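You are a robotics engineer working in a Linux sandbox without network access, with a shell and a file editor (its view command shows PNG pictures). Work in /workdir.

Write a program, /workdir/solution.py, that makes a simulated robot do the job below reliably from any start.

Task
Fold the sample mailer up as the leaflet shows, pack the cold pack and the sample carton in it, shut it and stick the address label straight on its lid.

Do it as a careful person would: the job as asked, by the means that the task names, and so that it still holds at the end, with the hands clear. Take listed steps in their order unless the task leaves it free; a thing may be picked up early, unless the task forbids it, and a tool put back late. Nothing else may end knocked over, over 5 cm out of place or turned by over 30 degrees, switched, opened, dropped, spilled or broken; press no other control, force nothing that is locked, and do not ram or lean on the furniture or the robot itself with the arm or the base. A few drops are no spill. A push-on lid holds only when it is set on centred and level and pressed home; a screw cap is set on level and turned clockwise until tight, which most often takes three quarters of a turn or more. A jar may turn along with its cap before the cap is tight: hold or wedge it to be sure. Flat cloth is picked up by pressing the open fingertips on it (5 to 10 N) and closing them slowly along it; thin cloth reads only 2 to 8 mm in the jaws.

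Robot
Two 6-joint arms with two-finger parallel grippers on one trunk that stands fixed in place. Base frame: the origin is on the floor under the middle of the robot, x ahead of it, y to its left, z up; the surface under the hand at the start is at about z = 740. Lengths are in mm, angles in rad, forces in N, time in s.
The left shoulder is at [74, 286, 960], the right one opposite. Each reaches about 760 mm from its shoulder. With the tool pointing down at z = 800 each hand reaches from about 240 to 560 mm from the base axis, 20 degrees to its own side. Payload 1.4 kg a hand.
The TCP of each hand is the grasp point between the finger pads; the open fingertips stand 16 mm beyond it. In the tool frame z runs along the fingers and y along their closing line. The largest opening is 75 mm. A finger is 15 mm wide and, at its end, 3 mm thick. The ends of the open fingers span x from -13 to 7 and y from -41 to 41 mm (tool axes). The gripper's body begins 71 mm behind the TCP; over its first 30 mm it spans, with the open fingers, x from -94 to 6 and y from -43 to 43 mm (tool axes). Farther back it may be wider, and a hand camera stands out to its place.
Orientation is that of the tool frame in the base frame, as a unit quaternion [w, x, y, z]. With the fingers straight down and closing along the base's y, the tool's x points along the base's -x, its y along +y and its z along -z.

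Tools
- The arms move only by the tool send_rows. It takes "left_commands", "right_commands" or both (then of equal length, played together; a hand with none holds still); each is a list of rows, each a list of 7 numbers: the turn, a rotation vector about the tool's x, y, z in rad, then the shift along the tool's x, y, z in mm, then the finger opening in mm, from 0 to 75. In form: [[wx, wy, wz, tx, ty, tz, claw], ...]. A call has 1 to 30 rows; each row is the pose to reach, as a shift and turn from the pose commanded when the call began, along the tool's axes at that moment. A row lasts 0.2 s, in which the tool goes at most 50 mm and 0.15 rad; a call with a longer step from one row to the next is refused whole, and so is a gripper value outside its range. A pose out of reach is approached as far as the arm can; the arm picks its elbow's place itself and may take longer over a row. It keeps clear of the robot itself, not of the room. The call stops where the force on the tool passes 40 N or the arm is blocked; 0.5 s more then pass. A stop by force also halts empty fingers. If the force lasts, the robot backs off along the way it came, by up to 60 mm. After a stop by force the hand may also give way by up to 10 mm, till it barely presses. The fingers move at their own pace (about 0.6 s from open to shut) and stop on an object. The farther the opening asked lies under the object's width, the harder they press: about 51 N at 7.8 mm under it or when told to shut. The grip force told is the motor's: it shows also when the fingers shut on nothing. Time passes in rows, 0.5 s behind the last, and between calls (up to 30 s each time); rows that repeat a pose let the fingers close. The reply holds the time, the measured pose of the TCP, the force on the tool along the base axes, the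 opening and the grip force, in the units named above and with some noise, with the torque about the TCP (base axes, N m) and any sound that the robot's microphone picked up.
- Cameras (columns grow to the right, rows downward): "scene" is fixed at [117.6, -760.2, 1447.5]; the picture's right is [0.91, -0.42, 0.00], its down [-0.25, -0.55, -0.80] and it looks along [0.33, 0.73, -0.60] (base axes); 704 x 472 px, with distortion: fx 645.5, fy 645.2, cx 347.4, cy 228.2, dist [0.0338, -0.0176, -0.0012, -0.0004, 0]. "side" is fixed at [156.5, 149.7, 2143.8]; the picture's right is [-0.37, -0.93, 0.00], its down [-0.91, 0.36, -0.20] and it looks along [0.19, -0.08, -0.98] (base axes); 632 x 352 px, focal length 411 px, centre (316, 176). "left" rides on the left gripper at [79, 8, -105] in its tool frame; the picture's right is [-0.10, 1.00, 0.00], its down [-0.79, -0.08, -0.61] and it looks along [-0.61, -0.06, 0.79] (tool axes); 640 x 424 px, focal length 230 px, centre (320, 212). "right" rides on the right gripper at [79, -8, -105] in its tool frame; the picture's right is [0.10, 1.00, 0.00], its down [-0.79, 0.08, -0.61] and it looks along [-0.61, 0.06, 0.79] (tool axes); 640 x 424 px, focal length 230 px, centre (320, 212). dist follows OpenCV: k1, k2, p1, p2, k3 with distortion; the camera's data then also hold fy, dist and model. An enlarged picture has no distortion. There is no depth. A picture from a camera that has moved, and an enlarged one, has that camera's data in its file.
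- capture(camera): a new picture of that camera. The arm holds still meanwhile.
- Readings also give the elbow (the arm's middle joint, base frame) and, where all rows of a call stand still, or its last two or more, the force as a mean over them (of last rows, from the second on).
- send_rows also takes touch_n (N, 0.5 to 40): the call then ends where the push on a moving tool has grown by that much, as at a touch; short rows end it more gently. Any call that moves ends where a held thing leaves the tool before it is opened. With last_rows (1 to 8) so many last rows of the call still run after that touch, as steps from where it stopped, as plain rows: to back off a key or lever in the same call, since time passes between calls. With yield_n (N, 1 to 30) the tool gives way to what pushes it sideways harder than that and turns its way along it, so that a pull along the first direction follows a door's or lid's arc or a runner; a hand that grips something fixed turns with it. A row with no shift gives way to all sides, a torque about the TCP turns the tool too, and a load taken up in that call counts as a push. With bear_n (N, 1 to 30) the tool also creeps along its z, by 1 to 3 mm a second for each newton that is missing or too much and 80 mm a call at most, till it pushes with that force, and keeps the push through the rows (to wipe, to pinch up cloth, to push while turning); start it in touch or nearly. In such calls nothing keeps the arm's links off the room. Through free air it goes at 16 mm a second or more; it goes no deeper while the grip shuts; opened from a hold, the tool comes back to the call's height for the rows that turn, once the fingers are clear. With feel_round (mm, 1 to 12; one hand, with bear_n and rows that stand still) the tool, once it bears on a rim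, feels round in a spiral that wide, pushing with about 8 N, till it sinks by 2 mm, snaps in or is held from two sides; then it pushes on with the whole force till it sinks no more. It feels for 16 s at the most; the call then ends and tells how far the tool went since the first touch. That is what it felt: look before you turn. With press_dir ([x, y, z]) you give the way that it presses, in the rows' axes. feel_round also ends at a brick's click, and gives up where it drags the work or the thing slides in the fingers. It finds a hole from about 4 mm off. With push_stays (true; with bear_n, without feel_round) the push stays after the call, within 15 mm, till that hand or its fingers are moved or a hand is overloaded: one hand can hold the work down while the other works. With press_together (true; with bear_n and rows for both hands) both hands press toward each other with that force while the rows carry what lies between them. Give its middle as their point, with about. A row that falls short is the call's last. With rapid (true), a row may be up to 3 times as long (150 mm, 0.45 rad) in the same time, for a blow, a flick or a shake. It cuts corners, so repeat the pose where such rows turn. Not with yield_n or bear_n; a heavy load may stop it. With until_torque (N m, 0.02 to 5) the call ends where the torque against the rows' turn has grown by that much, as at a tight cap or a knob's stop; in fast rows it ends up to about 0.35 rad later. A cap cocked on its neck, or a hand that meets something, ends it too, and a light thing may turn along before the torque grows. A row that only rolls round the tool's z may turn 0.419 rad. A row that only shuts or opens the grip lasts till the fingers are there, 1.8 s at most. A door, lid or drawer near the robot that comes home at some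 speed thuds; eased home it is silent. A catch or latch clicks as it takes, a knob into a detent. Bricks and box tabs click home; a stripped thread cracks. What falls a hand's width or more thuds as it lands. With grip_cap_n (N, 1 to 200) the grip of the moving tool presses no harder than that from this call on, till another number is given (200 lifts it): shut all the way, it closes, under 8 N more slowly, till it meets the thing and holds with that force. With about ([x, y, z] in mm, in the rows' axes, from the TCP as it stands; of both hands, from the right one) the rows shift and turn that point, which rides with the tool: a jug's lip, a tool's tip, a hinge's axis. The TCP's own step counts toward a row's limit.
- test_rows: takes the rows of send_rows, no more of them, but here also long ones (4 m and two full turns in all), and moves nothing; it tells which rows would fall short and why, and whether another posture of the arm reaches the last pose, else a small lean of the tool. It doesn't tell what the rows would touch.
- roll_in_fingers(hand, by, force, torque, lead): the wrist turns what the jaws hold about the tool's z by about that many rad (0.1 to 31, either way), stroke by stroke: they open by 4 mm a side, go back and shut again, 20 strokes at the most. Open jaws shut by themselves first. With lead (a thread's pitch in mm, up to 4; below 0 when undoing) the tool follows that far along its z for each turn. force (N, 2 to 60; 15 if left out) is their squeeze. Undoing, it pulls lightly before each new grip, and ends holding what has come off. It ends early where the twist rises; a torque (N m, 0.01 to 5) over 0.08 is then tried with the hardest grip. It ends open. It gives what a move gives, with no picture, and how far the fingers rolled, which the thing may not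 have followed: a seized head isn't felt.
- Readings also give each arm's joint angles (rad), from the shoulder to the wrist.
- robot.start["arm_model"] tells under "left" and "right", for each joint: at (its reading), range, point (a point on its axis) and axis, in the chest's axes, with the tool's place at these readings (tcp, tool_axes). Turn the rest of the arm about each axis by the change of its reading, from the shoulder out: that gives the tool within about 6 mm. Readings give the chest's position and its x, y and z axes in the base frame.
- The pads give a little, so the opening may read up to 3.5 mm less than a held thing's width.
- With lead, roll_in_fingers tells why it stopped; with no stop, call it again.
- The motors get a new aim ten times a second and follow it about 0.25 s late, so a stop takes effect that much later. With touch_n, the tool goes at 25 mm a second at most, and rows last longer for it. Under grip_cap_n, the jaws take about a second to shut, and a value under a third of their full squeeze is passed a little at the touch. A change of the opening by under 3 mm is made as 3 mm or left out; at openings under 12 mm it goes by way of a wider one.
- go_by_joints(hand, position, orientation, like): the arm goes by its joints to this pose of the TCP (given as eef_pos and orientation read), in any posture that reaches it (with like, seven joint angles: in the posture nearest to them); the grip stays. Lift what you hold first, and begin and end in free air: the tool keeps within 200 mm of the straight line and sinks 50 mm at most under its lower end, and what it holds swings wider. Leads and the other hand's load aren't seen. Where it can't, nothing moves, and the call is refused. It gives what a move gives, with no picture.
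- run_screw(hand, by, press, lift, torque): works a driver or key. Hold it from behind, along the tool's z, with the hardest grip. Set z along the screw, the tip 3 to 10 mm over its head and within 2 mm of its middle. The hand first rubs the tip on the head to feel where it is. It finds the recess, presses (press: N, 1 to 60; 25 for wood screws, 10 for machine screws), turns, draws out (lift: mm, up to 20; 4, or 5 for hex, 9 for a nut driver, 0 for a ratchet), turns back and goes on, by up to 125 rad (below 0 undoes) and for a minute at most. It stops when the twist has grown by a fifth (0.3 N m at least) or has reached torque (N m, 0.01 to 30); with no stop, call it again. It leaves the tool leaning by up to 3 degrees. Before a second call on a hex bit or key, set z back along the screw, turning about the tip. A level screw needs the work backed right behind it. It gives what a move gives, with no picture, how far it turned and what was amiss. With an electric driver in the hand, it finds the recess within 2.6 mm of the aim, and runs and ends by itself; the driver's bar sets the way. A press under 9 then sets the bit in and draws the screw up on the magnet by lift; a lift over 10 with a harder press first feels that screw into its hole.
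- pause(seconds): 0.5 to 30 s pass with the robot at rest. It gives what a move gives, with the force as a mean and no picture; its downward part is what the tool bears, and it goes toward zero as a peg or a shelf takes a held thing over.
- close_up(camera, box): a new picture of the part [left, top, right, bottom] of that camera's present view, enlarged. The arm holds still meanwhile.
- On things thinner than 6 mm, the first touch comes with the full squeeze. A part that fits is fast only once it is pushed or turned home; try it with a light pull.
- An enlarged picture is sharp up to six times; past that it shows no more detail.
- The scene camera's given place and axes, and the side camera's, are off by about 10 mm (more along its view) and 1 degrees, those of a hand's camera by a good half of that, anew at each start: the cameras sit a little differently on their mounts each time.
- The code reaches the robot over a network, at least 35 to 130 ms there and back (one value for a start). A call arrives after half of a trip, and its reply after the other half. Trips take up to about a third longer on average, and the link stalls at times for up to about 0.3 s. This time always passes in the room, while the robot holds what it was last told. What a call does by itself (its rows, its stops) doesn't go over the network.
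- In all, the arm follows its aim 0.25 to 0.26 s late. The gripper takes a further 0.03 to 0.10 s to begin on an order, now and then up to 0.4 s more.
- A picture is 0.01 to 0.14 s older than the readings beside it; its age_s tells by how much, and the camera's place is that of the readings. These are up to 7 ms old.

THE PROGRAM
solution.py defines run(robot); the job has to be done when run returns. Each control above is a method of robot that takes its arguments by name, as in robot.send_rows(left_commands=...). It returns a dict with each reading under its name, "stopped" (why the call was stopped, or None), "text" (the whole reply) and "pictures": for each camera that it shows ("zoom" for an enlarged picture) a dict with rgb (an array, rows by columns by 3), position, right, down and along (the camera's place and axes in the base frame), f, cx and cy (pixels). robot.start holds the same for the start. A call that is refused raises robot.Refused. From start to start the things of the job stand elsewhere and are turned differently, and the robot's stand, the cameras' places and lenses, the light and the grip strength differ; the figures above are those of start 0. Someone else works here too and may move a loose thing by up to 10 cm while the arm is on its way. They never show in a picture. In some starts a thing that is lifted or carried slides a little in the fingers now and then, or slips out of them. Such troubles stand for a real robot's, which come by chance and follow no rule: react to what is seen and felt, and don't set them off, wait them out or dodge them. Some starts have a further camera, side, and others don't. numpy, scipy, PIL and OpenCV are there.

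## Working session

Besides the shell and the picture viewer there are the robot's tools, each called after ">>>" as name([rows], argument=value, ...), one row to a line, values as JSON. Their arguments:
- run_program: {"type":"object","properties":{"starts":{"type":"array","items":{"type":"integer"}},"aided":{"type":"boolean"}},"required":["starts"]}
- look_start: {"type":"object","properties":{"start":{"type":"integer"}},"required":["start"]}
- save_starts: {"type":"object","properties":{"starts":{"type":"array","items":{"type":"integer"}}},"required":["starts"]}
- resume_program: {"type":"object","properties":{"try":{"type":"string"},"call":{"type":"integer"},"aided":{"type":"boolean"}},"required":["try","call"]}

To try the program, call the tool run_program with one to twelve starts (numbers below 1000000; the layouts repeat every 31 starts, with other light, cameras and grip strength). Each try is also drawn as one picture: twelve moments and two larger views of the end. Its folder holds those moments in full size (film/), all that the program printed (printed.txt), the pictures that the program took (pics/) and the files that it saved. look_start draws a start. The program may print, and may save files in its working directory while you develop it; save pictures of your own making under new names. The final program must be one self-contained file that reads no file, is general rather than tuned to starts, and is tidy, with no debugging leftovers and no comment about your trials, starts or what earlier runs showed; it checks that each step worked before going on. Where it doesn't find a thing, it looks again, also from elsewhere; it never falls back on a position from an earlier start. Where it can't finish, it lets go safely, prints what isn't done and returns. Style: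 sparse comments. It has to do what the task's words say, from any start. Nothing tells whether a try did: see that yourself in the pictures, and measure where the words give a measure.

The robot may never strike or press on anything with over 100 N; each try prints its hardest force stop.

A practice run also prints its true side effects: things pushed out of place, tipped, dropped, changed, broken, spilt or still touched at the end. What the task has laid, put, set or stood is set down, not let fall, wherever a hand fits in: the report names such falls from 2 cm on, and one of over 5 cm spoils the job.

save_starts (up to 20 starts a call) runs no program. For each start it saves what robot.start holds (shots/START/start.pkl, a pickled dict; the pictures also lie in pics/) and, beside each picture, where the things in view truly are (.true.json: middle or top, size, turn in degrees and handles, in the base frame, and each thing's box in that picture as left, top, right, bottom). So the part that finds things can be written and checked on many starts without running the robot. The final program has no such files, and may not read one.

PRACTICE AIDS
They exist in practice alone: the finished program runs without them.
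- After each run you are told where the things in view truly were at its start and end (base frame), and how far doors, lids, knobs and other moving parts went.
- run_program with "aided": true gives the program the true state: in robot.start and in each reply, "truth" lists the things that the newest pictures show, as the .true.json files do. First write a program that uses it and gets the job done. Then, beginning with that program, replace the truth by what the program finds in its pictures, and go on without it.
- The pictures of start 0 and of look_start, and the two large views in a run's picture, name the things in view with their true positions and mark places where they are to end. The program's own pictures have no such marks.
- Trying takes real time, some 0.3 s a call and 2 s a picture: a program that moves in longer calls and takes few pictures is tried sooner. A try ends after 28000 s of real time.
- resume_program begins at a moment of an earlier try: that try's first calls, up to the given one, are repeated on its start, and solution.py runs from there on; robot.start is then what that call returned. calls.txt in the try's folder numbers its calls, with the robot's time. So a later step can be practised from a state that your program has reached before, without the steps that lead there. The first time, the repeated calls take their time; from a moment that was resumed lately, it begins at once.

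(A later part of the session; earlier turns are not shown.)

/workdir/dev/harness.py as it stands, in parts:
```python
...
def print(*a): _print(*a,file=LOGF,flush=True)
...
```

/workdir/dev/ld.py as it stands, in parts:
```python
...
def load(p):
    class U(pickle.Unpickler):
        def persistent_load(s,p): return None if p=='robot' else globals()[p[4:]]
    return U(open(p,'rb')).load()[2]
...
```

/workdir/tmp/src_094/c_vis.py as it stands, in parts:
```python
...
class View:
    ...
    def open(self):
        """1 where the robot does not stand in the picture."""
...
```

View /workdir/start0/pics/000_scene.png

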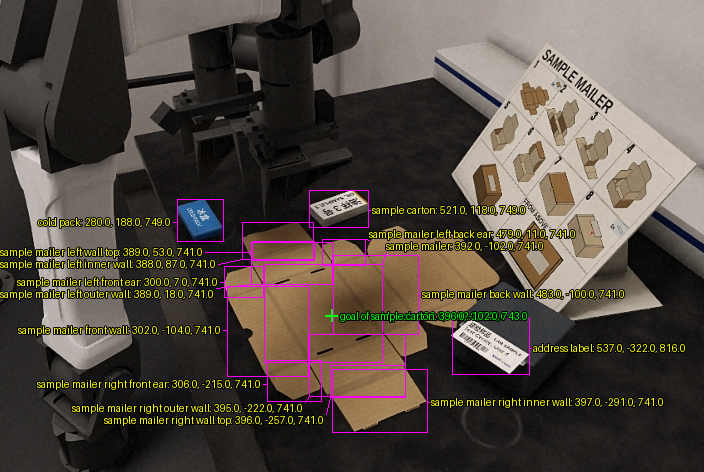

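```bash
cd /workdir && for s in 5 15 20 21; do echo == $s; grep -E "^P|stop" runs/095_start$s/log.txt | cut -c1-200; done; python - <<'E'
import cv2,glob,numpy as np
fs=sorted(glob.glob('/workdir/runs/095_start15/l*.jpg'))
ims=[cv2.resize(cv2.imread(f),(480,320)) for f in fs]
rows=[np.hstack(ims[i:i+4]) for i in range(0,12,4)]
cv2.imwrite('/workdir/tmp/m.png',np.vstack(rows))
E
cat shots/0/pics/000_scene.true.json | python -c "
import json,sys
d=json.load(sys.stdin)
for t in (d if isinstance(d,list) else d.get('things',d)):
    if 'label' in str(t): print(t)
"
```

```text
== 5
P58 tip [-1.4 -5.7 -1.5] lag [ 1.4 -0.3  1.5] gap 28.1 label [-3.8  2.7  0. ] yaw 0.3 tilt 0
P61 tip [-1.3 -3.9  7.7] lag [ 1.3 -0.5  0.6] gap 28.1 label [-3.8  2.7  0. ] yaw 0.3 tilt 0
P64 tip [-1.  -6.6  5.5] lag [1.  3.2 8.4] gap 20.2 label [-3.8  2.7  0. ] yaw 0.3 tilt 0
P67 tip [-0.7 -8.4  2.1] lag [ 0.7  5.  11.7] gap 13.5 label [-3.8  2.7  0. ] yaw 0.3 tilt 0
P70 tip [ -0.3 -10.3  -1.6] lag [ 0.3  6.9 15.5] gap 5.1 label [-3.8  2.7  0. ] yaw 0.3 tilt 0
!! stop in peel_label<experiment stopped in row 7 (right hand): the held thing left the tool; the commanded pose is now the measured one
P75 tip [  0.7 -16.   57.2] lag [-0.7 -1.3 -3.3] gap 0.0 label [-2.8  0.7  0. ] yaw 1.3 tilt 0
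== 15
P62 tip [ 0.2 -5.2 -0.3] lag [-0.2 -0.8  0.3] gap 27.9 label [-2.8  2.9  0. ] yaw -0.7 tilt 0
P65 tip [-2.7 -8.2  4.7] lag [2.7 7.2 8.3] gap 28.2 label [-2.8  2.9  0. ] yaw -0.7 tilt 0
P68 tip [ 0.6  1.  19.4] lag [-0.6  1.2  2.4] gap 20.1 label [-2.8  2.9  0. ] yaw -0.7 tilt 0
P71 tip [ 0.6  1.3 19.9] lag [-0.6  0.9  1.9] gap 13.3 label [-2.8  2.9  0. ] yaw -0.7 tilt 0
P74 tip [ 0.6  2.  20.7] lag [-0.6  0.2  1.1] gap 0.3 label [-2.8  2.9  0. ] yaw -0.7 tilt 0
P77 tip [  2.  -11.4  61. ] lag [-2.  -0.4  0.8] gap 0.3 label [-2.8  2.9  0. ] yaw -0.7 tilt 0
== 20
P59 tip [-2.5 -7.4  1.5] lag [ 2.5  1.4 -1.5] gap 28.0 label [-1.1  0.   0. ] yaw -0.3 tilt 0
P62 tip [-3.4 -5.8  3.2] lag [3.4 4.7 9.9] gap 28.5 label [-1.1  0.   0. ] yaw -0.3 tilt 0
P65 tip [-3.6 -7.4  3.6] lag [ 3.6  9.6 18.2] gap 21.1 label [-0.7  2.2  3. ] yaw -0.3 tilt 1
P68 tip [-3.2 -7.9  4.7] lag [ 3.2 10.1 17.1] gap 13.8 label [-0.9  3.6  6. ] yaw -0.3 tilt 3
P71 tip [-2.9 -8.4  5.4] lag [ 2.9 10.6 16.4] gap 11.0 label [-0.3  4.4  7. ] yaw -0.3 tilt 3
!! stop in peel_label<experiment stopped in row 7 (right hand): the held thing left the tool; the commanded pose is now the measured one
P76 tip [  0.3 -15.9  57.6] lag [-0.3  4.1  4.2] gap 0.2 label [ 5.6 -6.1 45. ] yaw -4.3 tilt 46
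== 21
P59 tip [-0.8 -8.3 -4.4] lag [0.8 2.3 4.4] gap 28.0 label [-6.1 -2.1  0. ] yaw -0.2 tilt 0
P62 tip [-1.6 -6.9  1.1] lag [1.6 3.9 9.8] gap 28.2 label [-6.1 -2.1  0. ] yaw -0.2 tilt 0
P65 tip [-1.8 -9.7 -2. ] lag [ 1.8  8.7 20.1] gap 20.2 label [-6.1 -2.1  0. ] yaw -0.2 tilt 0
P68 tip [ -1.7 -12.1  -4.1] lag [ 1.7 11.2 22.2] gap 13.4 label [-6.1 -2.1  0. ] yaw -0.2 tilt 0
P71 tip [ -2.  -13.7  -6.2] lag [ 2.  12.8 24.2] gap 8.2 label [-6.1 -2.1  0. ] yaw -0.2 tilt 0
!! stop in peel_label<experiment stopped in row 8 (left hand): the held thing left the tool; the commanded pose is now the measured one
P76 tip [ -1.6 -13.   62.6] lag [ 1.6 -1.9 -4.5] gap 0.0 label [-6.1 -2.1  0. ] yaw -0.2 tilt 0
{'name': 'address label', 'centre': [537.0, -322.0, 816.0], 'size': [90.0, 44.0, 0.0], 'yaw': -70.0, 'tilt': 0, 'foot_top_z': [815.0, 816.0], 'box': [452, 318, 529, 374]}
```

View /workdir/tmp/m.png

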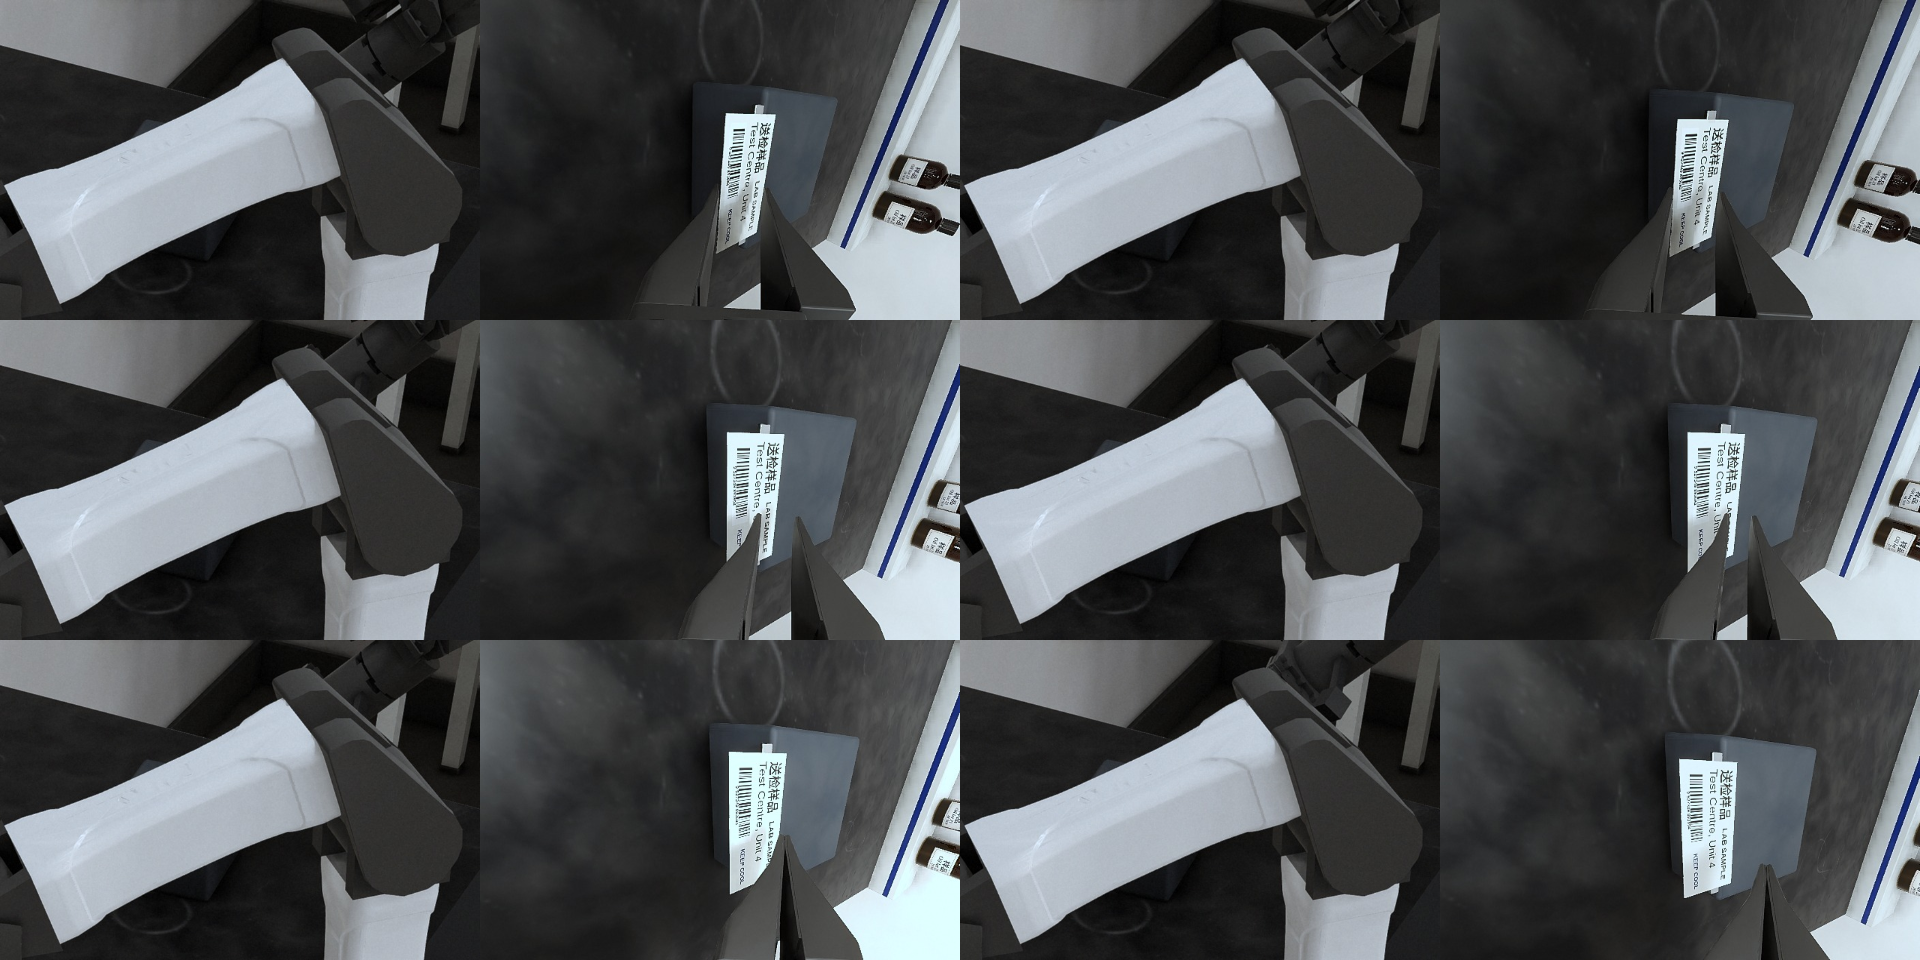

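```bash
cd /workdir && grep -l "label [0-9]" runs/*/log.txt; for r in 092_start5; do sed -n '/===== 9/,$p' runs/$r/log.txt | sed -E 's/ dq.*//' | cut -c1-190; done
```

```text
runs/082_start16/log.txt
runs/092_start5/log.txt
runs/094_start20/log.txt
runs/095_start15/log.txt
runs/095_start20/log.txt
runs/095_start21/log.txt
runs/095_start5/log.txt
===== 9 sticking the label on
> turn_mailer 589
   m590 turn_mailer r [-549 -121  200] lag [1 1 1] F [0 0 0] g60
   m591 turn_mailer l [-125  -42   80] lag [2 0 1] F [0 0 0] g0
  look 594 lies_still le sc si share 0.83 moved (-0.3 -0.2 -0.0) err (-0.6 -0.1 -0.1) | FW90 BW91 LID92 TK88 LFE90 LBE90 LO90 LT90 LI90 LW103 RW102 | off LW-13 0.2s
   m595 turn_mailer l [-108  -42   35] lag [ 1 -1  0] F [0 0 0] g0
   m596 turn_mailer l [-125  -42  100] lag [-2 -5  1] F [0 0 0] g0
   m597 lookout l [-101   -7  215] lag [ 1 -1  1] F [0 0 0] g60
   m598 lookout r [-101   -7  215] lag [-1  0  0] F [0 0 0] g60
  look 602 turn_mailer le ri sc si share 0.85 moved (37.0 1.6 -14.8) err (-0.5 -0.5 -0.2) | LID91 LFE90 LO90 LT89 LW103 RFE90 RBE90 RO90 RT91 RI88 RW102 | off LW-13 0.3s
   gaps 60.2 59.7
> turn_mailer 602
   m603 turn_mailer r [-493 -175  200] lag [-3  0  0] F [0 0 0] g60
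   m604 turn_mailer l [-125  -42   80] lag [-1 -2  0] F [0 0 0] g0
  look 607 lies_still le sc si share 0.84 moved (-0.4 0.1 0.0) err (-0.8 -0.4 -0.2) | FW90 BW91 LID91 TK88 LFE90 LBE90 LO90 LT89 LI91 LW103 RW102 | off LW-13 0.2s
   m608 turn_mailer l [-108  -42   35] lag [1 1 1] F [0 0 0] g0
   m609 turn_mailer l [-125  -42  100] lag [-3 -4 -1] F [0 0 0] g0
   m610 lookout l [-101   -7  215] lag [-1  1  0] F [0 0 0] g60
   m611 lookout r [-91 -33 215] lag [-1 -1 -2] F [0 0 0] g60
  look 615 turn_mailer le ri sc si share 0.84 moved (39.2 1.6 -14.4) err (-0.3 -0.3 -0.3) | LID91 LFE90 LO90 LT87 LW103 RFE90 RBE90 RO90 RT91 RI88 RW101 | off LW-13 0.3s
   gaps 59.9 59.7
> lay_label 615
   m616 find l [-494  -48  200] lag [2 1 0] F [0 0 0] g60
   m617 find r [-204   61  186] lag [ 0 -2  0] F [0 0 0] g60
  sight 618 find address label (532 -176 -89.0) true (534 -176 -89.1) z816 tilt 0
> peel_label 618 110 30
   m619 peel_label r [-205   79   97] lag [ 0 -2  1] F [0 0 0] g40
  sight 623 peel_label address label none true (534 -176 -89.1) z816 tilt 0
   m624 peel_label r [-196  117   76] lag [ 2 -4 -2] F [0 0 0] g40
   m628 peel_label r [-196  117   76] lag [-2  4  3] F [0 0 0] g5
!! stop in peel_label<lay_label stopped in row 11 (right hand): the held thing left the tool; the commanded pose is now the measured one
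   m631 peel_label r [-192   98  126] lag [ 2 -2  1] F [0 0 0] g0
   gaps 59.9 0.0
   m633 lay_label r [-15  -7 115] lag [2 1 4] F [0 0 0] g0
  look 636 lies_still ri sc si share 0.86 moved (-0.8 0.7 -0.0) err (-1.2 0.2 -0.1) | FW90 BW91 LID91 TK89 LT87 RFE90 RBE90 RO90 RT91 RI88 RW101 | off  0.2s
   m637 lay_label r [-15  -7  95] lag [3 0 1] F [0 0 0] g0
   m642 lookout l [-101   -7  215] lag [-6  1 -2] F [0 0 0] g60
  sight 643 label_seen address label none true (529 -182 -86.1) z816 tilt 0
   m644 lookout l [-135   56  200] lag [0 2 2] F [0 0 0] g60
  sight 645 label_seen address label none true (529 -182 -86.1) z816 tilt 0
   m646 lay_label r [-15  -7 135] lag [-1 -5 -7] F [0 0 0] g40
!! failed lay_label gaps 59.9 40.0 FW89 BW91 LID87 TK88 LFE83 LBE84 LO89 LT85 LI93 LW90 RFE94 RBE84 RO90 RT93 RI93 RW90
> lay_label 646
   m647 find l [-494  -48  200] lag [0 0 0] F [0 0 0] g60
   m648 find r [-204   60  186] lag [-1 -2  0] F [0 0 0] g60
  sight 649 find address label (528 -182 -86.2) true (529 -182 -86.1) z816 tilt 0
> peel_label 649 110 30
   m650 peel_label r [-212   74   97] lag [-3  0  0] F [0 0 0] g40
  sight 653 peel_label address label (530 -182 -86.2) true (529 -182 -86.1) z816 tilt 0
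   m654 peel_label r [-202  114   76] lag [ 1 -2 -3] F [0 0 0] g40
   m657 peel_label r [-202  114   76] lag [-1  2  3] F [0 0 0] g8
!! stop in peel_label<lay_label stopped in row 7 (right hand): the held thing left the tool; the commanded pose is now the measured one
   m660 peel_label r [-199   94  126] lag [0 0 0] F [0 0 0] g0
   gaps 59.9 0.0
   m662 lay_label r [-15  -7 115] lag [ 0 -1 -1] F [0 0 0] g0
  look 665 lies_still ri sc si share 0.86 moved (-0.6 0.6 -0.0) err (-1.0 0.0 -0.1) | FW90 BW91 LID91 TK89 LT87 RFE90 RBE90 RO90 RT91 RI88 RW101 | off  0.2s
   m666 lay_label r [-15  -7  95] lag [2 1 2] F [0 0 0] g0
   m669 lookout l [-101   -7  215] lag [-4  0  0] F [0 0 0] g60
  sight 670 label_seen address label (376 -20 -79.1) true (376 -22 -79.1) z829 tilt 34
   m671 lay_label r [-16  -5  91] lag [-2 -1 -1] F [0 0 0] g0
   m674 lay_label r [-16  -5  84] lag [1 1 0] F [ 0  0 -1] g0
   m675 lay_label r [-16  -7  78] lag [3 2 6] F [ 0  0 -1] g12
   m676 lay_label l [ 15  12 106] lag [3 1 5] F [0 0 0] g44
   m677 lay_label l [15 12 74] lag [-3 -2  1] F [0 0 0] g44
   m681 lay_label l [15 12 66] lag [-3 -3  2] F [ 0  0 -8] g44
   m682 lay_label r [-16 -43 118] lag [-1 -3 -4] F [0 0 0] g12
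   m683 lay_label l [ 15  12 106] lag [-1  3  2] F [0 0 0] g44
   m684 stick_label r [-428 -227  200] lag [-3  0 -1] F [0 0 0] g12
   m685 stick_label l [15  0 66] lag [-3  0  5] F [ 0  0 -8] g0
   m686 stick_label l [15  0 90] lag [-2  2  1] F [0 0 0] g0
   m687 stick_label l [ 15 -12  66] lag [-3  1  5] F [ 0  0 -8] g64
   m688 stick_label l [ 15 -12  90] lag [-3  1  1] F [0 0 0] g64
   m689 stick_label l [15 12 66] lag [-2 -2  4] F [ 0  0 -8] g63
   m690 stick_label l [15 12 90] lag [1 1 1] F [0 0 0] g64
   m691 lookout l [-101   -7  215] lag [-6 -1 -2] F [0 0 0] g60
  look 694 stick_label le sc si share 0.78 moved (-0.5 0.2 0.0) err (-0.8 -0.2 -0.2) | FW89 BW91 LID91 TK88 LFE90 LBE90 LO90 LT87 LI92 LW103 RT91 | off LW-13 LID-6 0.2s
  sight 695 label_seen address label (368 -24 -82.9) true (369 -28 -83.1) z804 tilt 2
CK 10 call 695 pics 227 1669s
   m696 withdraw l [-494  -48  200] lag [-1  2 -1] F [0 0 0] g75
   m697 withdraw r [-429 -227  200] lag [ 1 -1 -1] F [0 0 0] g75
done
```

```bash
cd /workdir && for r in $(grep -l "===== 9" runs/*/log.txt); do echo $r $(grep -c "  label [0-9]" $r) $(tail -1 $r | cut -c1-100); done; cat runs/092_start5/printed.txt | tail -30
```

```text
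runs/082_start16/log.txt 0 done
runs/092_start5/log.txt 0 done
runs/094_start20/log.txt 5 ENDED in 9 sticking the label on: Trouble('the right hand does not reach [544. 94. 955.]')
[629] stop in peel_label<lay_label stopped in row 11 (right hand): the held thing left the tool; the commanded pose is now the measured one
[646] failed lay_label gaps 59.9 40.0 FW89 BW91 LID87 TK88 LFE83 LBE84 LO89 LT85 LI93 LW90 RFE94 RBE84 RO90 RT93 RI93 RW90
[658] stop in peel_label<lay_label stopped in row 7 (right hand): the held thing left the tool; the commanded pose is now the measured one
done calls 697 pics 227 1672s
```

```bash
cd /workdir && sed -n '/===== 9/,$p' runs/082_start16/log.txt | sed -E 's/ dq.*//' | cut -c1-190 | head -70; cat runs/082_start16/log.txt | sed -E 's/ dq.*//' | cut -c1-190| head -60; sed -n '/===== 9/,$p' runs/094_start20/log.txt | sed -E 's/ dq.*//' | cut -c1-190; ls runs/08[0-2]*
```

```text
===== 9 sticking the label on
> turn_mailer 519
   522 l [-108  -42   35] lag [ 2  1 -1] F [0. 0. 0.] g0 (-0 0 0.1) FW89 BW91 LID91 TK88 LFE90 LBE90 LO90 LT91 LI89 LW97 RW92
   524 l [-125  -42  100] lag [-1 -3  0] F [0. 0. 0.] g0 (40 9 5.6) FW89 BW91 LID91 TK88 LFE90 LBE90 LO90 LT90 LI90 LW97 RW92
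  look 531 turn_mailer le ri sc si share 0.91 moved (36.1 3.1 -14.3) err (0.6 0.0 -0.2) | FW89 LID91 LFE90 LT90 LW97 RFE90 RBE90 RO90 RT92 RI88 RW92 | off  0.3s
   gaps 60.1 59.7
> lay_label 531
  sight 534 find address label (476 -302 -54.0) true (479 -302 -54.4) z816 tilt 0
> peel_label 534 120 30
  sight 538 peel_label address label (475 -304 -54.0) true (479 -302 -54.4) z816 tilt 0
   gaps 60.1 0.0
  sight 548 label_seen address label (405 89 -78.2) true (403 90 -80.4) z826 tilt 34
   556 l [15 12 74] lag [ 0 -1 -1] F [0. 0. 0.] g44 (0 -0 -0.0) FW89 BW91 LID91 TK88 LW97 RFE90 RBE90 RO90 RT92 RI88 RW92
   561 l [15 12 66] lag [-1 -1  0] F [ 0.  0. -8.] g44 (0 -0 -0.0) FW89 BW91 LID91 TK88 LW97 RFE90 RBE90 RO90 RT92 RI88 RW92
   564 l [ 15  12 106] lag [0 1 2] F [0. 0. 0.] g44 (0 -0 -0.0) FW89 BW91 LID91 TK88 LT90 RFE90 RBE90 RO90 RT92 RI88 RW92
   567 l [15  0 66] lag [-1 -2  3] F [ 0.  0. -8.] g0 (0 -0 -0.0) FW89 BW91 LID91 TK88 LW97 RFE90 RBE90 RO90 RT92 RI88 RW92
   569 l [15  0 90] lag [-1 -1  1] F [0. 0. 0.] g0 (0 -0 -0.0) FW89 BW91 LID91 TK88 LT90 RFE90 RBE90 RO90 RT92 RI88 RW92
   571 l [ 15 -12  66] lag [-1 -1  4] F [ 0.  0. -8.] g64 (0 -0 -0.0) FW89 BW91 LID91 TK88 LW97 RFE90 RBE90 RO90 RT92 RI88 RW92
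   573 l [ 15 -12  90] lag [ 0 -1  1] F [0. 0. 0.] g64 (0 -0 -0.0) FW89 BW91 LID91 TK88 LT90 LW97 RFE90 RO90 RT92 RI88 RW92
   575 l [15 12 66] lag [ 3 -4  2] F [ 0.  0. -8.] g64 (0 -0 -0.0) FW89 BW91 LID91 TK88 LT90 LW97 RBE90 RO90 RT92 RI88 RW92
   577 l [15 12 90] lag [ 3 -3  2] F [0. 0. 0.] g64 (0 -0 -0.0) FW89 BW91 LID91 TK88 LT90 LW97 RBE90 RO90 RT92 RI88 RW92
  look 582 stick_label le sc si share 0.85 moved (0.5 -0.3 -0.2) err (0.6 -0.2 0.1) | FW89 BW91 LID91 TK88 LFE90 LBE90 LO90 LT90 LI90 LW97 RT92 RW92 | off  0.3s
  sight 583 label_seen address label (396 87 -79.9) true (397 85 -80.4) z804 tilt 2
CK 10 call 583 pics 57 420s
done
===== 7 folding the lid's flaps
> fold_flaps 433
  look 441 hold_lid le ri sc si share 0.80 moved (-3.7 2.4 0.0) err (0.5 -0.3 0.1) | BW89 LT91 RFE90 RBE90 RO90 RT92 RI88 | off  1.0s
> fold_flap 441 left tuck 122
   gaps 48.4 2.3
> release_flap 445 left tuck
   gaps 74.9 2.3
  look 451 fold_flaps le ri sc si share 0.84 moved (-3.2 -0.2 0.4) err (-0.1 0.2 -0.2) | BW90 TK71 LT91 RFE90 RBE90 RO90 RT92 RI88 | off  1.7s
> fold_flap 451 left left wing 163
   gaps 16.4 2.3
  look 461 fold_flaps le ri sc si share 0.84 moved (0.7 4.0 -1.8) err (0.0 0.5 -0.0) | FW89 BW90 TK69 LFE90 LBE90 LO90 LT91 LI89 LW161 | off  0.8s
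> fold_flap 461 right right wing 172
   gaps 16.4 6.6
> release_flap 465 right right wing
   gaps 16.4 74.9
> release_flap 466 left left wing
   gaps 74.9 74.9
  look 473 fold_flaps le ri sc si share 0.84 moved (-1.8 4.7 -1.1) err (0.4 0.6 -0.0) | TK66 LO90 LT91 LI89 LW98 RFE90 RO90 RT92 RI88 RW92 | off  3.3s
CK 8 call 473 pics 16 212s
===== 8 shutting the lid
> shut_lid 473
   476 r [-86 -25  67] lag [-1 -2 -1] F [0. 0. 0.] g0 (-0 -0 0.1) FW90 BW90 TK66 LT91 RFE90 RBE90 RO90 RT92 RI88 RW92
   478 r [-86 -25  66] lag [0 0 4] F [  0.   0. -12.] g0 (-0 -0 0.1) FW90 BW90 TK66 LT91 RFE90 RBE90 RO90 RT92 RI88 RW92
   481 l [-22  37 163] lag [ 3 -3 -2] F [0. 0. 0.] g75 (-0 -0 0.1) FW90 BW90 TK66 LW98 RFE90 RBE90 RO90 RT92 RI88 RW92
   484 l [-22 -35 147] lag [0 0 0] F [0. 0. 0.] g75 (-0 -0 0.1) FW90 LID34 TK66 LT91 LW97 RFE90 RBE90 RO90 RT92 RI88 RW92
   486 l [-25 -28 134] lag [ 0 -4 -2] F [0. 0. 0.] g75 (-0 -0 0.1) FW90 LID38 TK66 LT91 LW97 RFE90 RBE90 RO90 RT92 RI88 RW92
   491 l [-24 -32 124] lag [ 1  1 -1] F [ 0.  -0.4 -0.4] g69 (-0 -0 0.1) FW90 LID47 TK66 LT91 LW97 RFE90 RBE90 RO90 RT92 RI88 RW92
   493 l [-21 -13 113] lag [ 6 14  4] F [ 0.  -0.2 -0.2] g32 (-0 0 -0.1) FW90 LID56 TK111 LT91 LW97 RFE90 RBE90 RO90 RT92 RI88 RW92
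   495 l [-27 -35  88] lag [1 2 1] F [ 0.  -0.5 -1.3] g32 (-0 0 -0.1) FW90 LID70 TK108 LT91 LW97 RFE90 RBE90 RO90 RT92 RI88 RW92
   497 l [-21 -59  87] lag [  3 -11  -3] F [ 0.  -0.8 -2.9] g71 (-0 0 -0.1) FW89 LID68 TK104 LT91 LW97 RFE90 RBE90 RO90 RT92 RI88 RW92
   499 l [-22 -65  66] lag [ 3 -7  4] F [  0.   0. -10.] g75 (-0 0 -0.1) FW89 LID91 TK88 LFE90 LT91 RFE90 RBE90 RO90 RT92 RI88 RW92
   501 l [-22 -65  96] lag [-1 -2  1] F [0. 0. 0.] g75 (-0 0 -0.1) FW89 LID91 TK88 LFE90 LT91 RFE90 RBE90 RO90 RT92 RI88 RW92
   503 r [-86 -25  96] lag [-3 -1 -6] F [0. 0. 0.] g0 (-0 0 -0.1) FW89 LID91 TK88 LFE90 LT91 RFE90 RBE90 RO90 RT92 RI88 RW92
   508 l [-22 -42  67] lag [ 0 -1  0] F [0. 0. 0.] g0 (-0 0 0.1) FW89 BW91 LID91 TK88 LFE90 LBE90 LO90 LT91 LI89 LW97 RW92
   510 l [-22 -42  66] lag [3 2 5] F [  0.   0. -22.] g0 (-0 0 0.1) FW89 BW91 LID91 TK88 LFE90 LBE90 LO90 LT91 LI89 LW97 RW92
   512 l [-22 -42  96] lag [ 1 -3  1] F [0. 0. 0.] g0 (-0 0 0.1) FW89 BW91 LID91 TK88 LFE90 LBE90 LO90 LT91 LI89 LW97 RT92
  look 519 shut_lid le ri sc si share 0.82 moved (0.4 0.5 -0.2) err (0.3 0.3 -0.2) | LID91 LO90 LT91 LI89 LW97 RFE90 RBE90 RO90 RT92 RI88 RW92 | off  1.1s
CK 9 call 519 pics 35 300s
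===== 9 sticking the label on
> turn_mailer 519
   522 l [-108  -42   35] lag [ 2  1 -1] F [0. 0. 0.] g0 (-0 0 0.1) FW89 BW91 LID91 TK88 LFE90 LBE90 LO90 LT91 LI89 LW97 RW92
   524 l [-125  -42  100] lag [-1 -3  0] F [0. 0. 0.] g0 (40 9 5.6) FW89 BW91 LID91 TK88 LFE90 LBE90 LO90 LT90 LI90 LW97 RW92
  look 531 turn_mailer le ri sc si share 0.91 moved (36.1 3.1 -14.3) err (0.6 0.0 -0.2) | FW89 LID91 LFE90 LT90 LW97 RFE90 RBE90 RO90 RT92 RI88 RW92 | off  0.3s
   gaps 60.1 59.7
> lay_label 531
  sight 534 find address label (476 -302 -54.0) true (479 -302 -54.4) z816 tilt 0
> peel_label 534 120 30
  sight 538 peel_label address label (475 -304 -54.0) true (479 -302 -54.4) z816 tilt 0
   gaps 60.1 0.0
  sight 548 label_seen address label (405 89 -78.2) true (403 90 -80.4) z826 tilt 34
   556 l [15 12 74] lag [ 0 -1 -1] F [0. 0. 0.] g44 (0 -0 -0.0) FW89 BW91 LID91 TK88 LW97 RFE90 RBE90 RO90 RT92 RI88 RW92
   561 l [15 12 66] lag [-1 -1  0] F [ 0.  0. -8.] g44 (0 -0 -0.0) FW89 BW91 LID91 TK88 LW97 RFE90 RBE90 RO90 RT92 RI88 RW92
   564 l [ 15  12 106] lag [0 1 2] F [0. 0. 0.] g44 (0 -0 -0.0) FW89 BW91 LID91 TK88 LT90 RFE90 RBE90 RO90 RT92 RI88 RW92
   567 l [15  0 66] lag [-1 -2  3] F [ 0.  0. -8.] g0 (0 -0 -0.0) FW89 BW91 LID91 TK88 LW97 RFE90 RBE90 RO90 RT92 RI88 RW92
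   569 l [15  0 90] lag [-1 -1  1] F [0. 0. 0.] g0 (0 -0 -0.0) FW89 BW91 LID91 TK88 LT90 RFE90 RBE90 RO90 RT92 RI88 RW92
   571 l [ 15 -12  66] lag [-1 -1  4] F [ 0.  0. -8.] g64 (0 -0 -0.0) FW89 BW91 LID91 TK88 LW97 RFE90 RBE90 RO90 RT92 RI88 RW92
   573 l [ 15 -12  90] lag [ 0 -1  1] F [0. 0. 0.] g64 (0 -0 -0.0) FW89 BW91 LID91 TK88 LT90 LW97 RFE90 RO90 RT92 RI88 RW92
   575 l [15 12 66] lag [ 3 -4  2] F [ 0.  0. -8.] g64 (0 -0 -0.0) FW89 BW91 LID91 TK88 LT90 LW97 RBE90 RO90 RT92 RI88 RW92
   577 l [15 12 90] lag [ 3 -3  2] F [0. 0. 0.] g64 (0 -0 -0.0) FW89 BW91 LID91 TK88 LT90 LW97 RBE90 RO90 RT92 RI88 RW92
  look 582 stick_label le sc si share 0.85 moved (0.5 -0.3 -0.2) err (0.6 -0.2 0.1) | FW89 BW91 LID91 TK88 LFE90 LBE90 LO90 LT90 LI90 LW97 RT92 RW92 | off  0.3s
===== 9 sticking the label on
> turn_mailer 629
   m630 turn_mailer l [-381  -90  200] lag [0 0 1] F [0 0 0] g59
   m631 turn_mailer r [-62 -82  90] lag [ 3 -1  0] F [0 0 0] g0
  look 635 lies_still le ri sc si share 0.81 moved (-0.8 -0.5 -0.0) err (-0.7 -0.7 -0.2) | FW90 BW91 LID92 TK88 LW103 RFE90 RBE90 RO90 RT92 RI87 RW102 | off RW-12 LW-13 0.2s
   m636 turn_mailer r [-62 -82  35] lag [ 0  0 -1] F [0 0 0] g0
   m637 turn_mailer r [-62 -82  90] lag [-1 -4 -1] F [0 0 0] g0
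   m638 lookout l [-101   -7  215] lag [ 1 -2  2] F [0 0 0] g59
   m639 lookout r [-121  -50  200] lag [-1  0  0] F [0 0 0] g60
  look 643 turn_mailer le ri sc si share 0.87 moved (6.9 3.7 -4.9) err (-0.9 -0.5 -0.1) | LID92 LFE90 LO90 LT90 LI89 LW103 RFE90 RO90 RT92 RI87 RW102 | off RW-12 LW-14 0.2s
   gaps 59.4 60.3
> turn_mailer 643
   m644 turn_mailer l [-389  -49  200] lag [0 0 0] F [0 0 0] g59
   m645 turn_mailer r [-62 -82  90] lag [3 1 2] F [0 0 0] g0
  look 649 lies_still le ri sc si share 0.80 moved (-0.8 -0.5 -0.1) err (-1.7 -0.9 -0.2) | FW90 BW90 LID92 TK88 LW103 RFE90 RBE90 RO90 RT92 RI87 RW102 | off RW-12 LW-14 0.2s
   m650 turn_mailer r [-62 -82  35] lag [ 0 -1 -2] F [0 0 0] g0
   m651 turn_mailer r [-62 -82  90] lag [ 1 -3 -3] F [0 0 0] g0
   m652 lookout l [-101   -7  215] lag [-1  0  3] F [0 0 0] g59
   m653 lookout r [-99 -79 200] lag [ 2 -3 -1] F [0 0 0] g60
  look 657 turn_mailer le ri sc si share 0.84 moved (4.9 2.8 -1.7) err (-0.5 -0.6 0.0) | LID91 LFE90 LO90 LT90 LI90 LW103 RFE90 RO90 RT92 RI88 RW102 | off LW-14 RW-12 0.2s
   gaps 59.4 59.5
> lay_label 657
   m658 find l [-391  -20  200] lag [0 0 1] F [0 0 0] g59
   m659 find r [-346 -360  186] lag [-1 -1 -1] F [0 0 0] g60
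  sight 660 find address label (310 -341 -54.0) true (314 -340 -53.8) z816 tilt 0
> peel_label 660 right 70 45
   m661 peel_label r [-377 -377  106] lag [1 2 2] F [0 0 0] g40
   m662 peel_label r [-358 -349   76] lag [1 1 1] F [0 0 0] g40
   m664 settle 2 [0.5 1.4 0.8] [ 0.1 -0.9 -0.1]
!! stop in peel_label<lay_label stopped in row 9 (right hand): the held thing left the tool; the commanded pose is now the measured one
   m667 peel_label r [-358 -349   76] lag [0 9 1] F [0 0 0] g0
  label 668 [ 367.2 -249.8   76. ] -53.9 tilt 2
   m669 peel_label r [-360 -367  126] lag [-2  1  2] F [0 0 0] g0
  label 670 [ 367.2 -249.8   76. ] -53.9 tilt 2
   gaps 59.4 0.0
   m672 lay_label r [-15  -4 113] lag [-3  5  2] F [0 0 0] g0
  look 676 lies_still le ri sc si share 0.84 moved (0.4 0.2 -0.2) err (0.0 -0.4 -0.2) | FW91 BW90 LID91 TK88 LT90 LW103 RFE90 RO90 RT92 RI88 RW102 | off RW-12 LW-14 0.2s
   m677 lay_label r [-15  -4  95] lag [1 0 0] F [0 0 0] g0
   m679 lookout l [-101   -7  215] lag [-2  0  0] F [0 0 0] g59
  sight 680 label_seen address label none true (397 -304 -114.8) z816 tilt 2
   m681 lookout l [-135   56  200] lag [0 1 2] F [0 0 0] g59
  sight 682 label_seen address label none true (397 -304 -114.8) z816 tilt 2
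   m683 lay_label r [-15  -4 133] lag [ 1 -1 -1] F [0 0 0] g40
  label 684 [ 367.2 -249.8   76. ] -53.9 tilt 2
!! failed lay_label gaps 59.4 40.0 FW91 BW89 LID92 TK90 LFE82 LBE81 LO89 LT93 LI94 LW89 RFE84 RBE91 RO90 RT90 RI96 RW90
> lay_label 684
   m685 find l [-391  -20  200] lag [-1  2  1] F [0 0 0] g59
   m686 find r [-345 -362  186] lag [-1  0  1] F [0 0 0] g60
  sight 687 find address label none true (397 -304 -114.8) z816 tilt 2
   m688 find r [-289 -418  186] lag [-1 -2 -2] F [0 0 0] g60
  sight 689 find address label none true (397 -304 -114.8) z816 tilt 2
   m690 find r [-382 -315  186] lag [-1 -1  1] F [0 0 0] g60
  sight 691 find address label (393 -305 65.6) true (397 -304 -114.8) z816 tilt 2
   m692 find r [-347 -291  186] lag [ 1 -2 -1] F [0 0 0] g60
  sight 693 find address label (393 -305 65.2) true (397 -304 -114.8) z816 tilt 2
> peel_label 693 left 50 15
   m694 peel_label r [-431 -476  200] lag [-2  2  2] F [0 0 0] g60
   m695 peel_label l [ 317 -253   85] lag [ -3  -8 -18] F [0 0 0] g40
   m696 peel_label l [ 361 -257   76] lag [ -4  -8 -34] F [0 0 0] g40
   m699 settle 3 [ -9.4  -0.1 -34.1] [ -9.8  -0.1 -33.1]
   m700 peel_label l [ 361 -257   76] lag [ -5  -5 -12] F [0 0 0] g1
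  label 701 [ 379.6 -254.3   76. ] -57.9 tilt 2
   m702 peel_label l [ 346 -267  126] lag [ 0  3 -3] F [0 0 0] g0
  label 703 [ 379.6 -254.3   76. ] -57.9 tilt 2
   gaps 0.0 60.0
   m704 lay_label l [ 15  -4 113] lag [3 2 3] F [0 0 0] g0
  look 707 lies_still le sc si share 0.90 moved (1.2 0.3 0.1) err (0.9 -0.4 0.0) | FW91 BW90 LID91 TK88 LT90 LI90 LW103 RFE90 RT92 RI88 RW102 | off RW-12 LW-14 0.2s
   m708 lay_label l [15 -4 95] lag [-1 -2 -1] F [0 0 0] g0
   m709 lookout r [-99 -79 200] lag [-2 -1  1] F [0 0 0] g60
  sight 710 label_seen address label none true (399 -317 -118.8) z816 tilt 2
Traceback (most recent call last):
  File "solution.py", line 2716, in run
    print('=====',k,name);step(b)
                          ~~~~^^^
  File "solution.py", line 2543, in stick_label
    lay_label(b)
    ~~~~~~~~~^^^
  File "solution.py", line 1285, in repeated
    if logged(step, args):
       ~~~~~~^^^^^^^^^^^^
  File "solution.py", line 2660, in logged
    try: ok=step(*args)
            ~~~~^^^^^^^
  File "solution.py", line 2519, in lay_label
    off = label_seen(b, other(hand), b.rig.tip(hand) @ inv(grip))
  File "solution.py", line 2489, in label_seen
    b.lookout(hand, headings)
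    ~~~~~~~~~^^^^^^^^^^^^^^^^
  File "solution.py", line 1469, in lookout
    self.travel(hand, T, 60)
    ~~~~~~~~~~~^^^^^^^^^^^^^
  File "solution.py", line 1373, in travel
    if not (there or self.carry(hand, T, claw=claw) or self.carry(hand, T, claw=claw)):
                     ~~~~~~~~~~^^^^^^^^^^^^^^^^^^^^
  File "solution.py", line 1365, in carry
    way = plan_way(hand, arm.goal, T, self.solids(hand), gap, load)
  File "solution.py", line 1264, in plan_way
    nodes, tight = cheapest_way(hand, A, B, near + vias + [forward(hand, q) for q in nodes[:-1]],
                   ~~~~~~~~~~~~^^^^^^^^^^^^^^^^^^^^^^^^^^^^^^^^^^^^^^^^^^^^^^^^^^^^^^^^^^^^^^^^^^
  File "solution.py", line 1227, in cheapest_way
    nodes = np.array([posture(hand, A), posture(hand, B)] + [inverse(hand, T) for T in vias if margin(hand, T) > 0.08])
                                        ~~~~~~~^^^^^^^^^
  File "solution.py", line 187, in posture
    raise Trouble(f"the {hand} hand does not reach {T[:3, 3].round()}")
<run_path>.Trouble: the right hand does not reach [544.  94. 955.]

  snap end 711 (0.4 0.7 0.0) FW91 BW90 LID91 TK88 LT90 LW103 RFE90 RO90 RT92 RI88 RW102
   m712 withdraw l [-391  -20  200] lag [0 0 0] F [0 0 0] g75
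   m713 withdraw r [-431 -476  200] lag [0 0 0] F [0 0 0] g75
ENDED in 9 sticking the label on: Trouble('the right hand does not reach [544.  94. 955.]')
runs/080_start16:
calls.txt
film.png
log.txt
look404.pkl
look430.pkl
printed.txt
solution.py

runs/081_start16:
calls.txt
ck_7.pkl
ck_8.pkl
film.png
log.txt
look405.pkl
look431.pkl
look441.pkl
look455.pkl
look468.pkl
look485.pkl
look531.pkl
look577.pkl
look620.pkl
printed.txt
solution.py
t443.jpg
t445.jpg
t447.jpg
t449.jpg
t457.jpg
t459.jpg
t461.jpg
t470.jpg
t472.jpg
t474.jpg
t476.jpg
t478.jpg
t488.jpg
t490.jpg
t493.jpg
t496.jpg
t498.jpg
t503.jpg
t505.jpg
t507.jpg
t509.jpg
t511.jpg
t513.jpg
t515.jpg
t520.jpg
t522.jpg
t524.jpg
t534.jpg
t536.jpg
t539.jpg
t542.jpg
t544.jpg
t549.jpg
t551.jpg
t553.jpg
t555.jpg
t557.jpg
t559.jpg
t561.jpg
t566.jpg
t568.jpg
t570.jpg
t580.jpg
t582.jpg
t585.jpg
t588.jpg
t590.jpg
t592.jpg
t594.jpg
t596.jpg
t598.jpg
t600.jpg
t602.jpg
t604.jpg
t609.jpg
t611.jpg
t613.jpg

runs/082_start16:
calls.txt
ck_10.pkl
ck_8.pkl
ck_9.pkl
film.png
log.txt
look441.pkl
look451.pkl
look461.pkl
look473.pkl
look519.pkl
look531.pkl
look582.pkl
printed.txt
solution.py
t476.jpg
t478.jpg
t481.jpg
t484.jpg
t486.jpg
t491.jpg
t493.jpg
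t495.jpg
t497.jpg
t499.jpg
t501.jpg
t503.jpg
t508.jpg
t510.jpg
t512.jpg
t522.jpg
t524.jpg
t556.jpg
t561.jpg
t564.jpg
t567.jpg
t569.jpg
t571.jpg
t573.jpg
t575.jpg
t577.jpg
```

```bash
cd /workdir && ls runs/092_start5/ runs/092_start5/film | head -80; python -c "
from PIL import Image
print(Image.open('runs/092_start5/film.png').size)"
```

```text
runs/092_start5/:
calls.txt
ck_1.pkl
ck_10.pkl
ck_2.pkl
ck_3.pkl
ck_4.pkl
ck_5.pkl
ck_6.pkl
ck_7.pkl
ck_8.pkl
ck_9.pkl
film
film.png
log.txt
look148.pkl
look155.pkl
look168.pkl
look180.pkl
look195.pkl
look206.pkl
look223.pkl
look228.pkl
look247.pkl
look252.pkl
look260.pkl
look272.pkl
look287.pkl
look301.pkl
look311.pkl
look322.pkl
look337.pkl
look351.pkl
look364.pkl
look372.pkl
look388.pkl
look397.pkl
look418.pkl
look425.pkl
look430.pkl
look439.pkl
look448.pkl
look466.pkl
look477.pkl
look496.pkl
look507.pkl
look514.pkl
look521.pkl
look531.pkl
look540.pkl
look552.pkl
look557.pkl
look580.pkl
look589.pkl
look594.pkl
look602.pkl
look607.pkl
look615.pkl
look636.pkl
look665.pkl
look694.pkl
pics
printed.txt
solution.py
stop630.jpg
stop659.jpg

runs/092_start5/film:
00_0s.png
01_46s.png
02_93s.png
03_147s.png
04_207s.png
05_337s.png
06_478s.png
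07_739s.png
08_867s.png
09_1016s.png
10_1217s.png
11_1330s.png
(1280, 1000)
```

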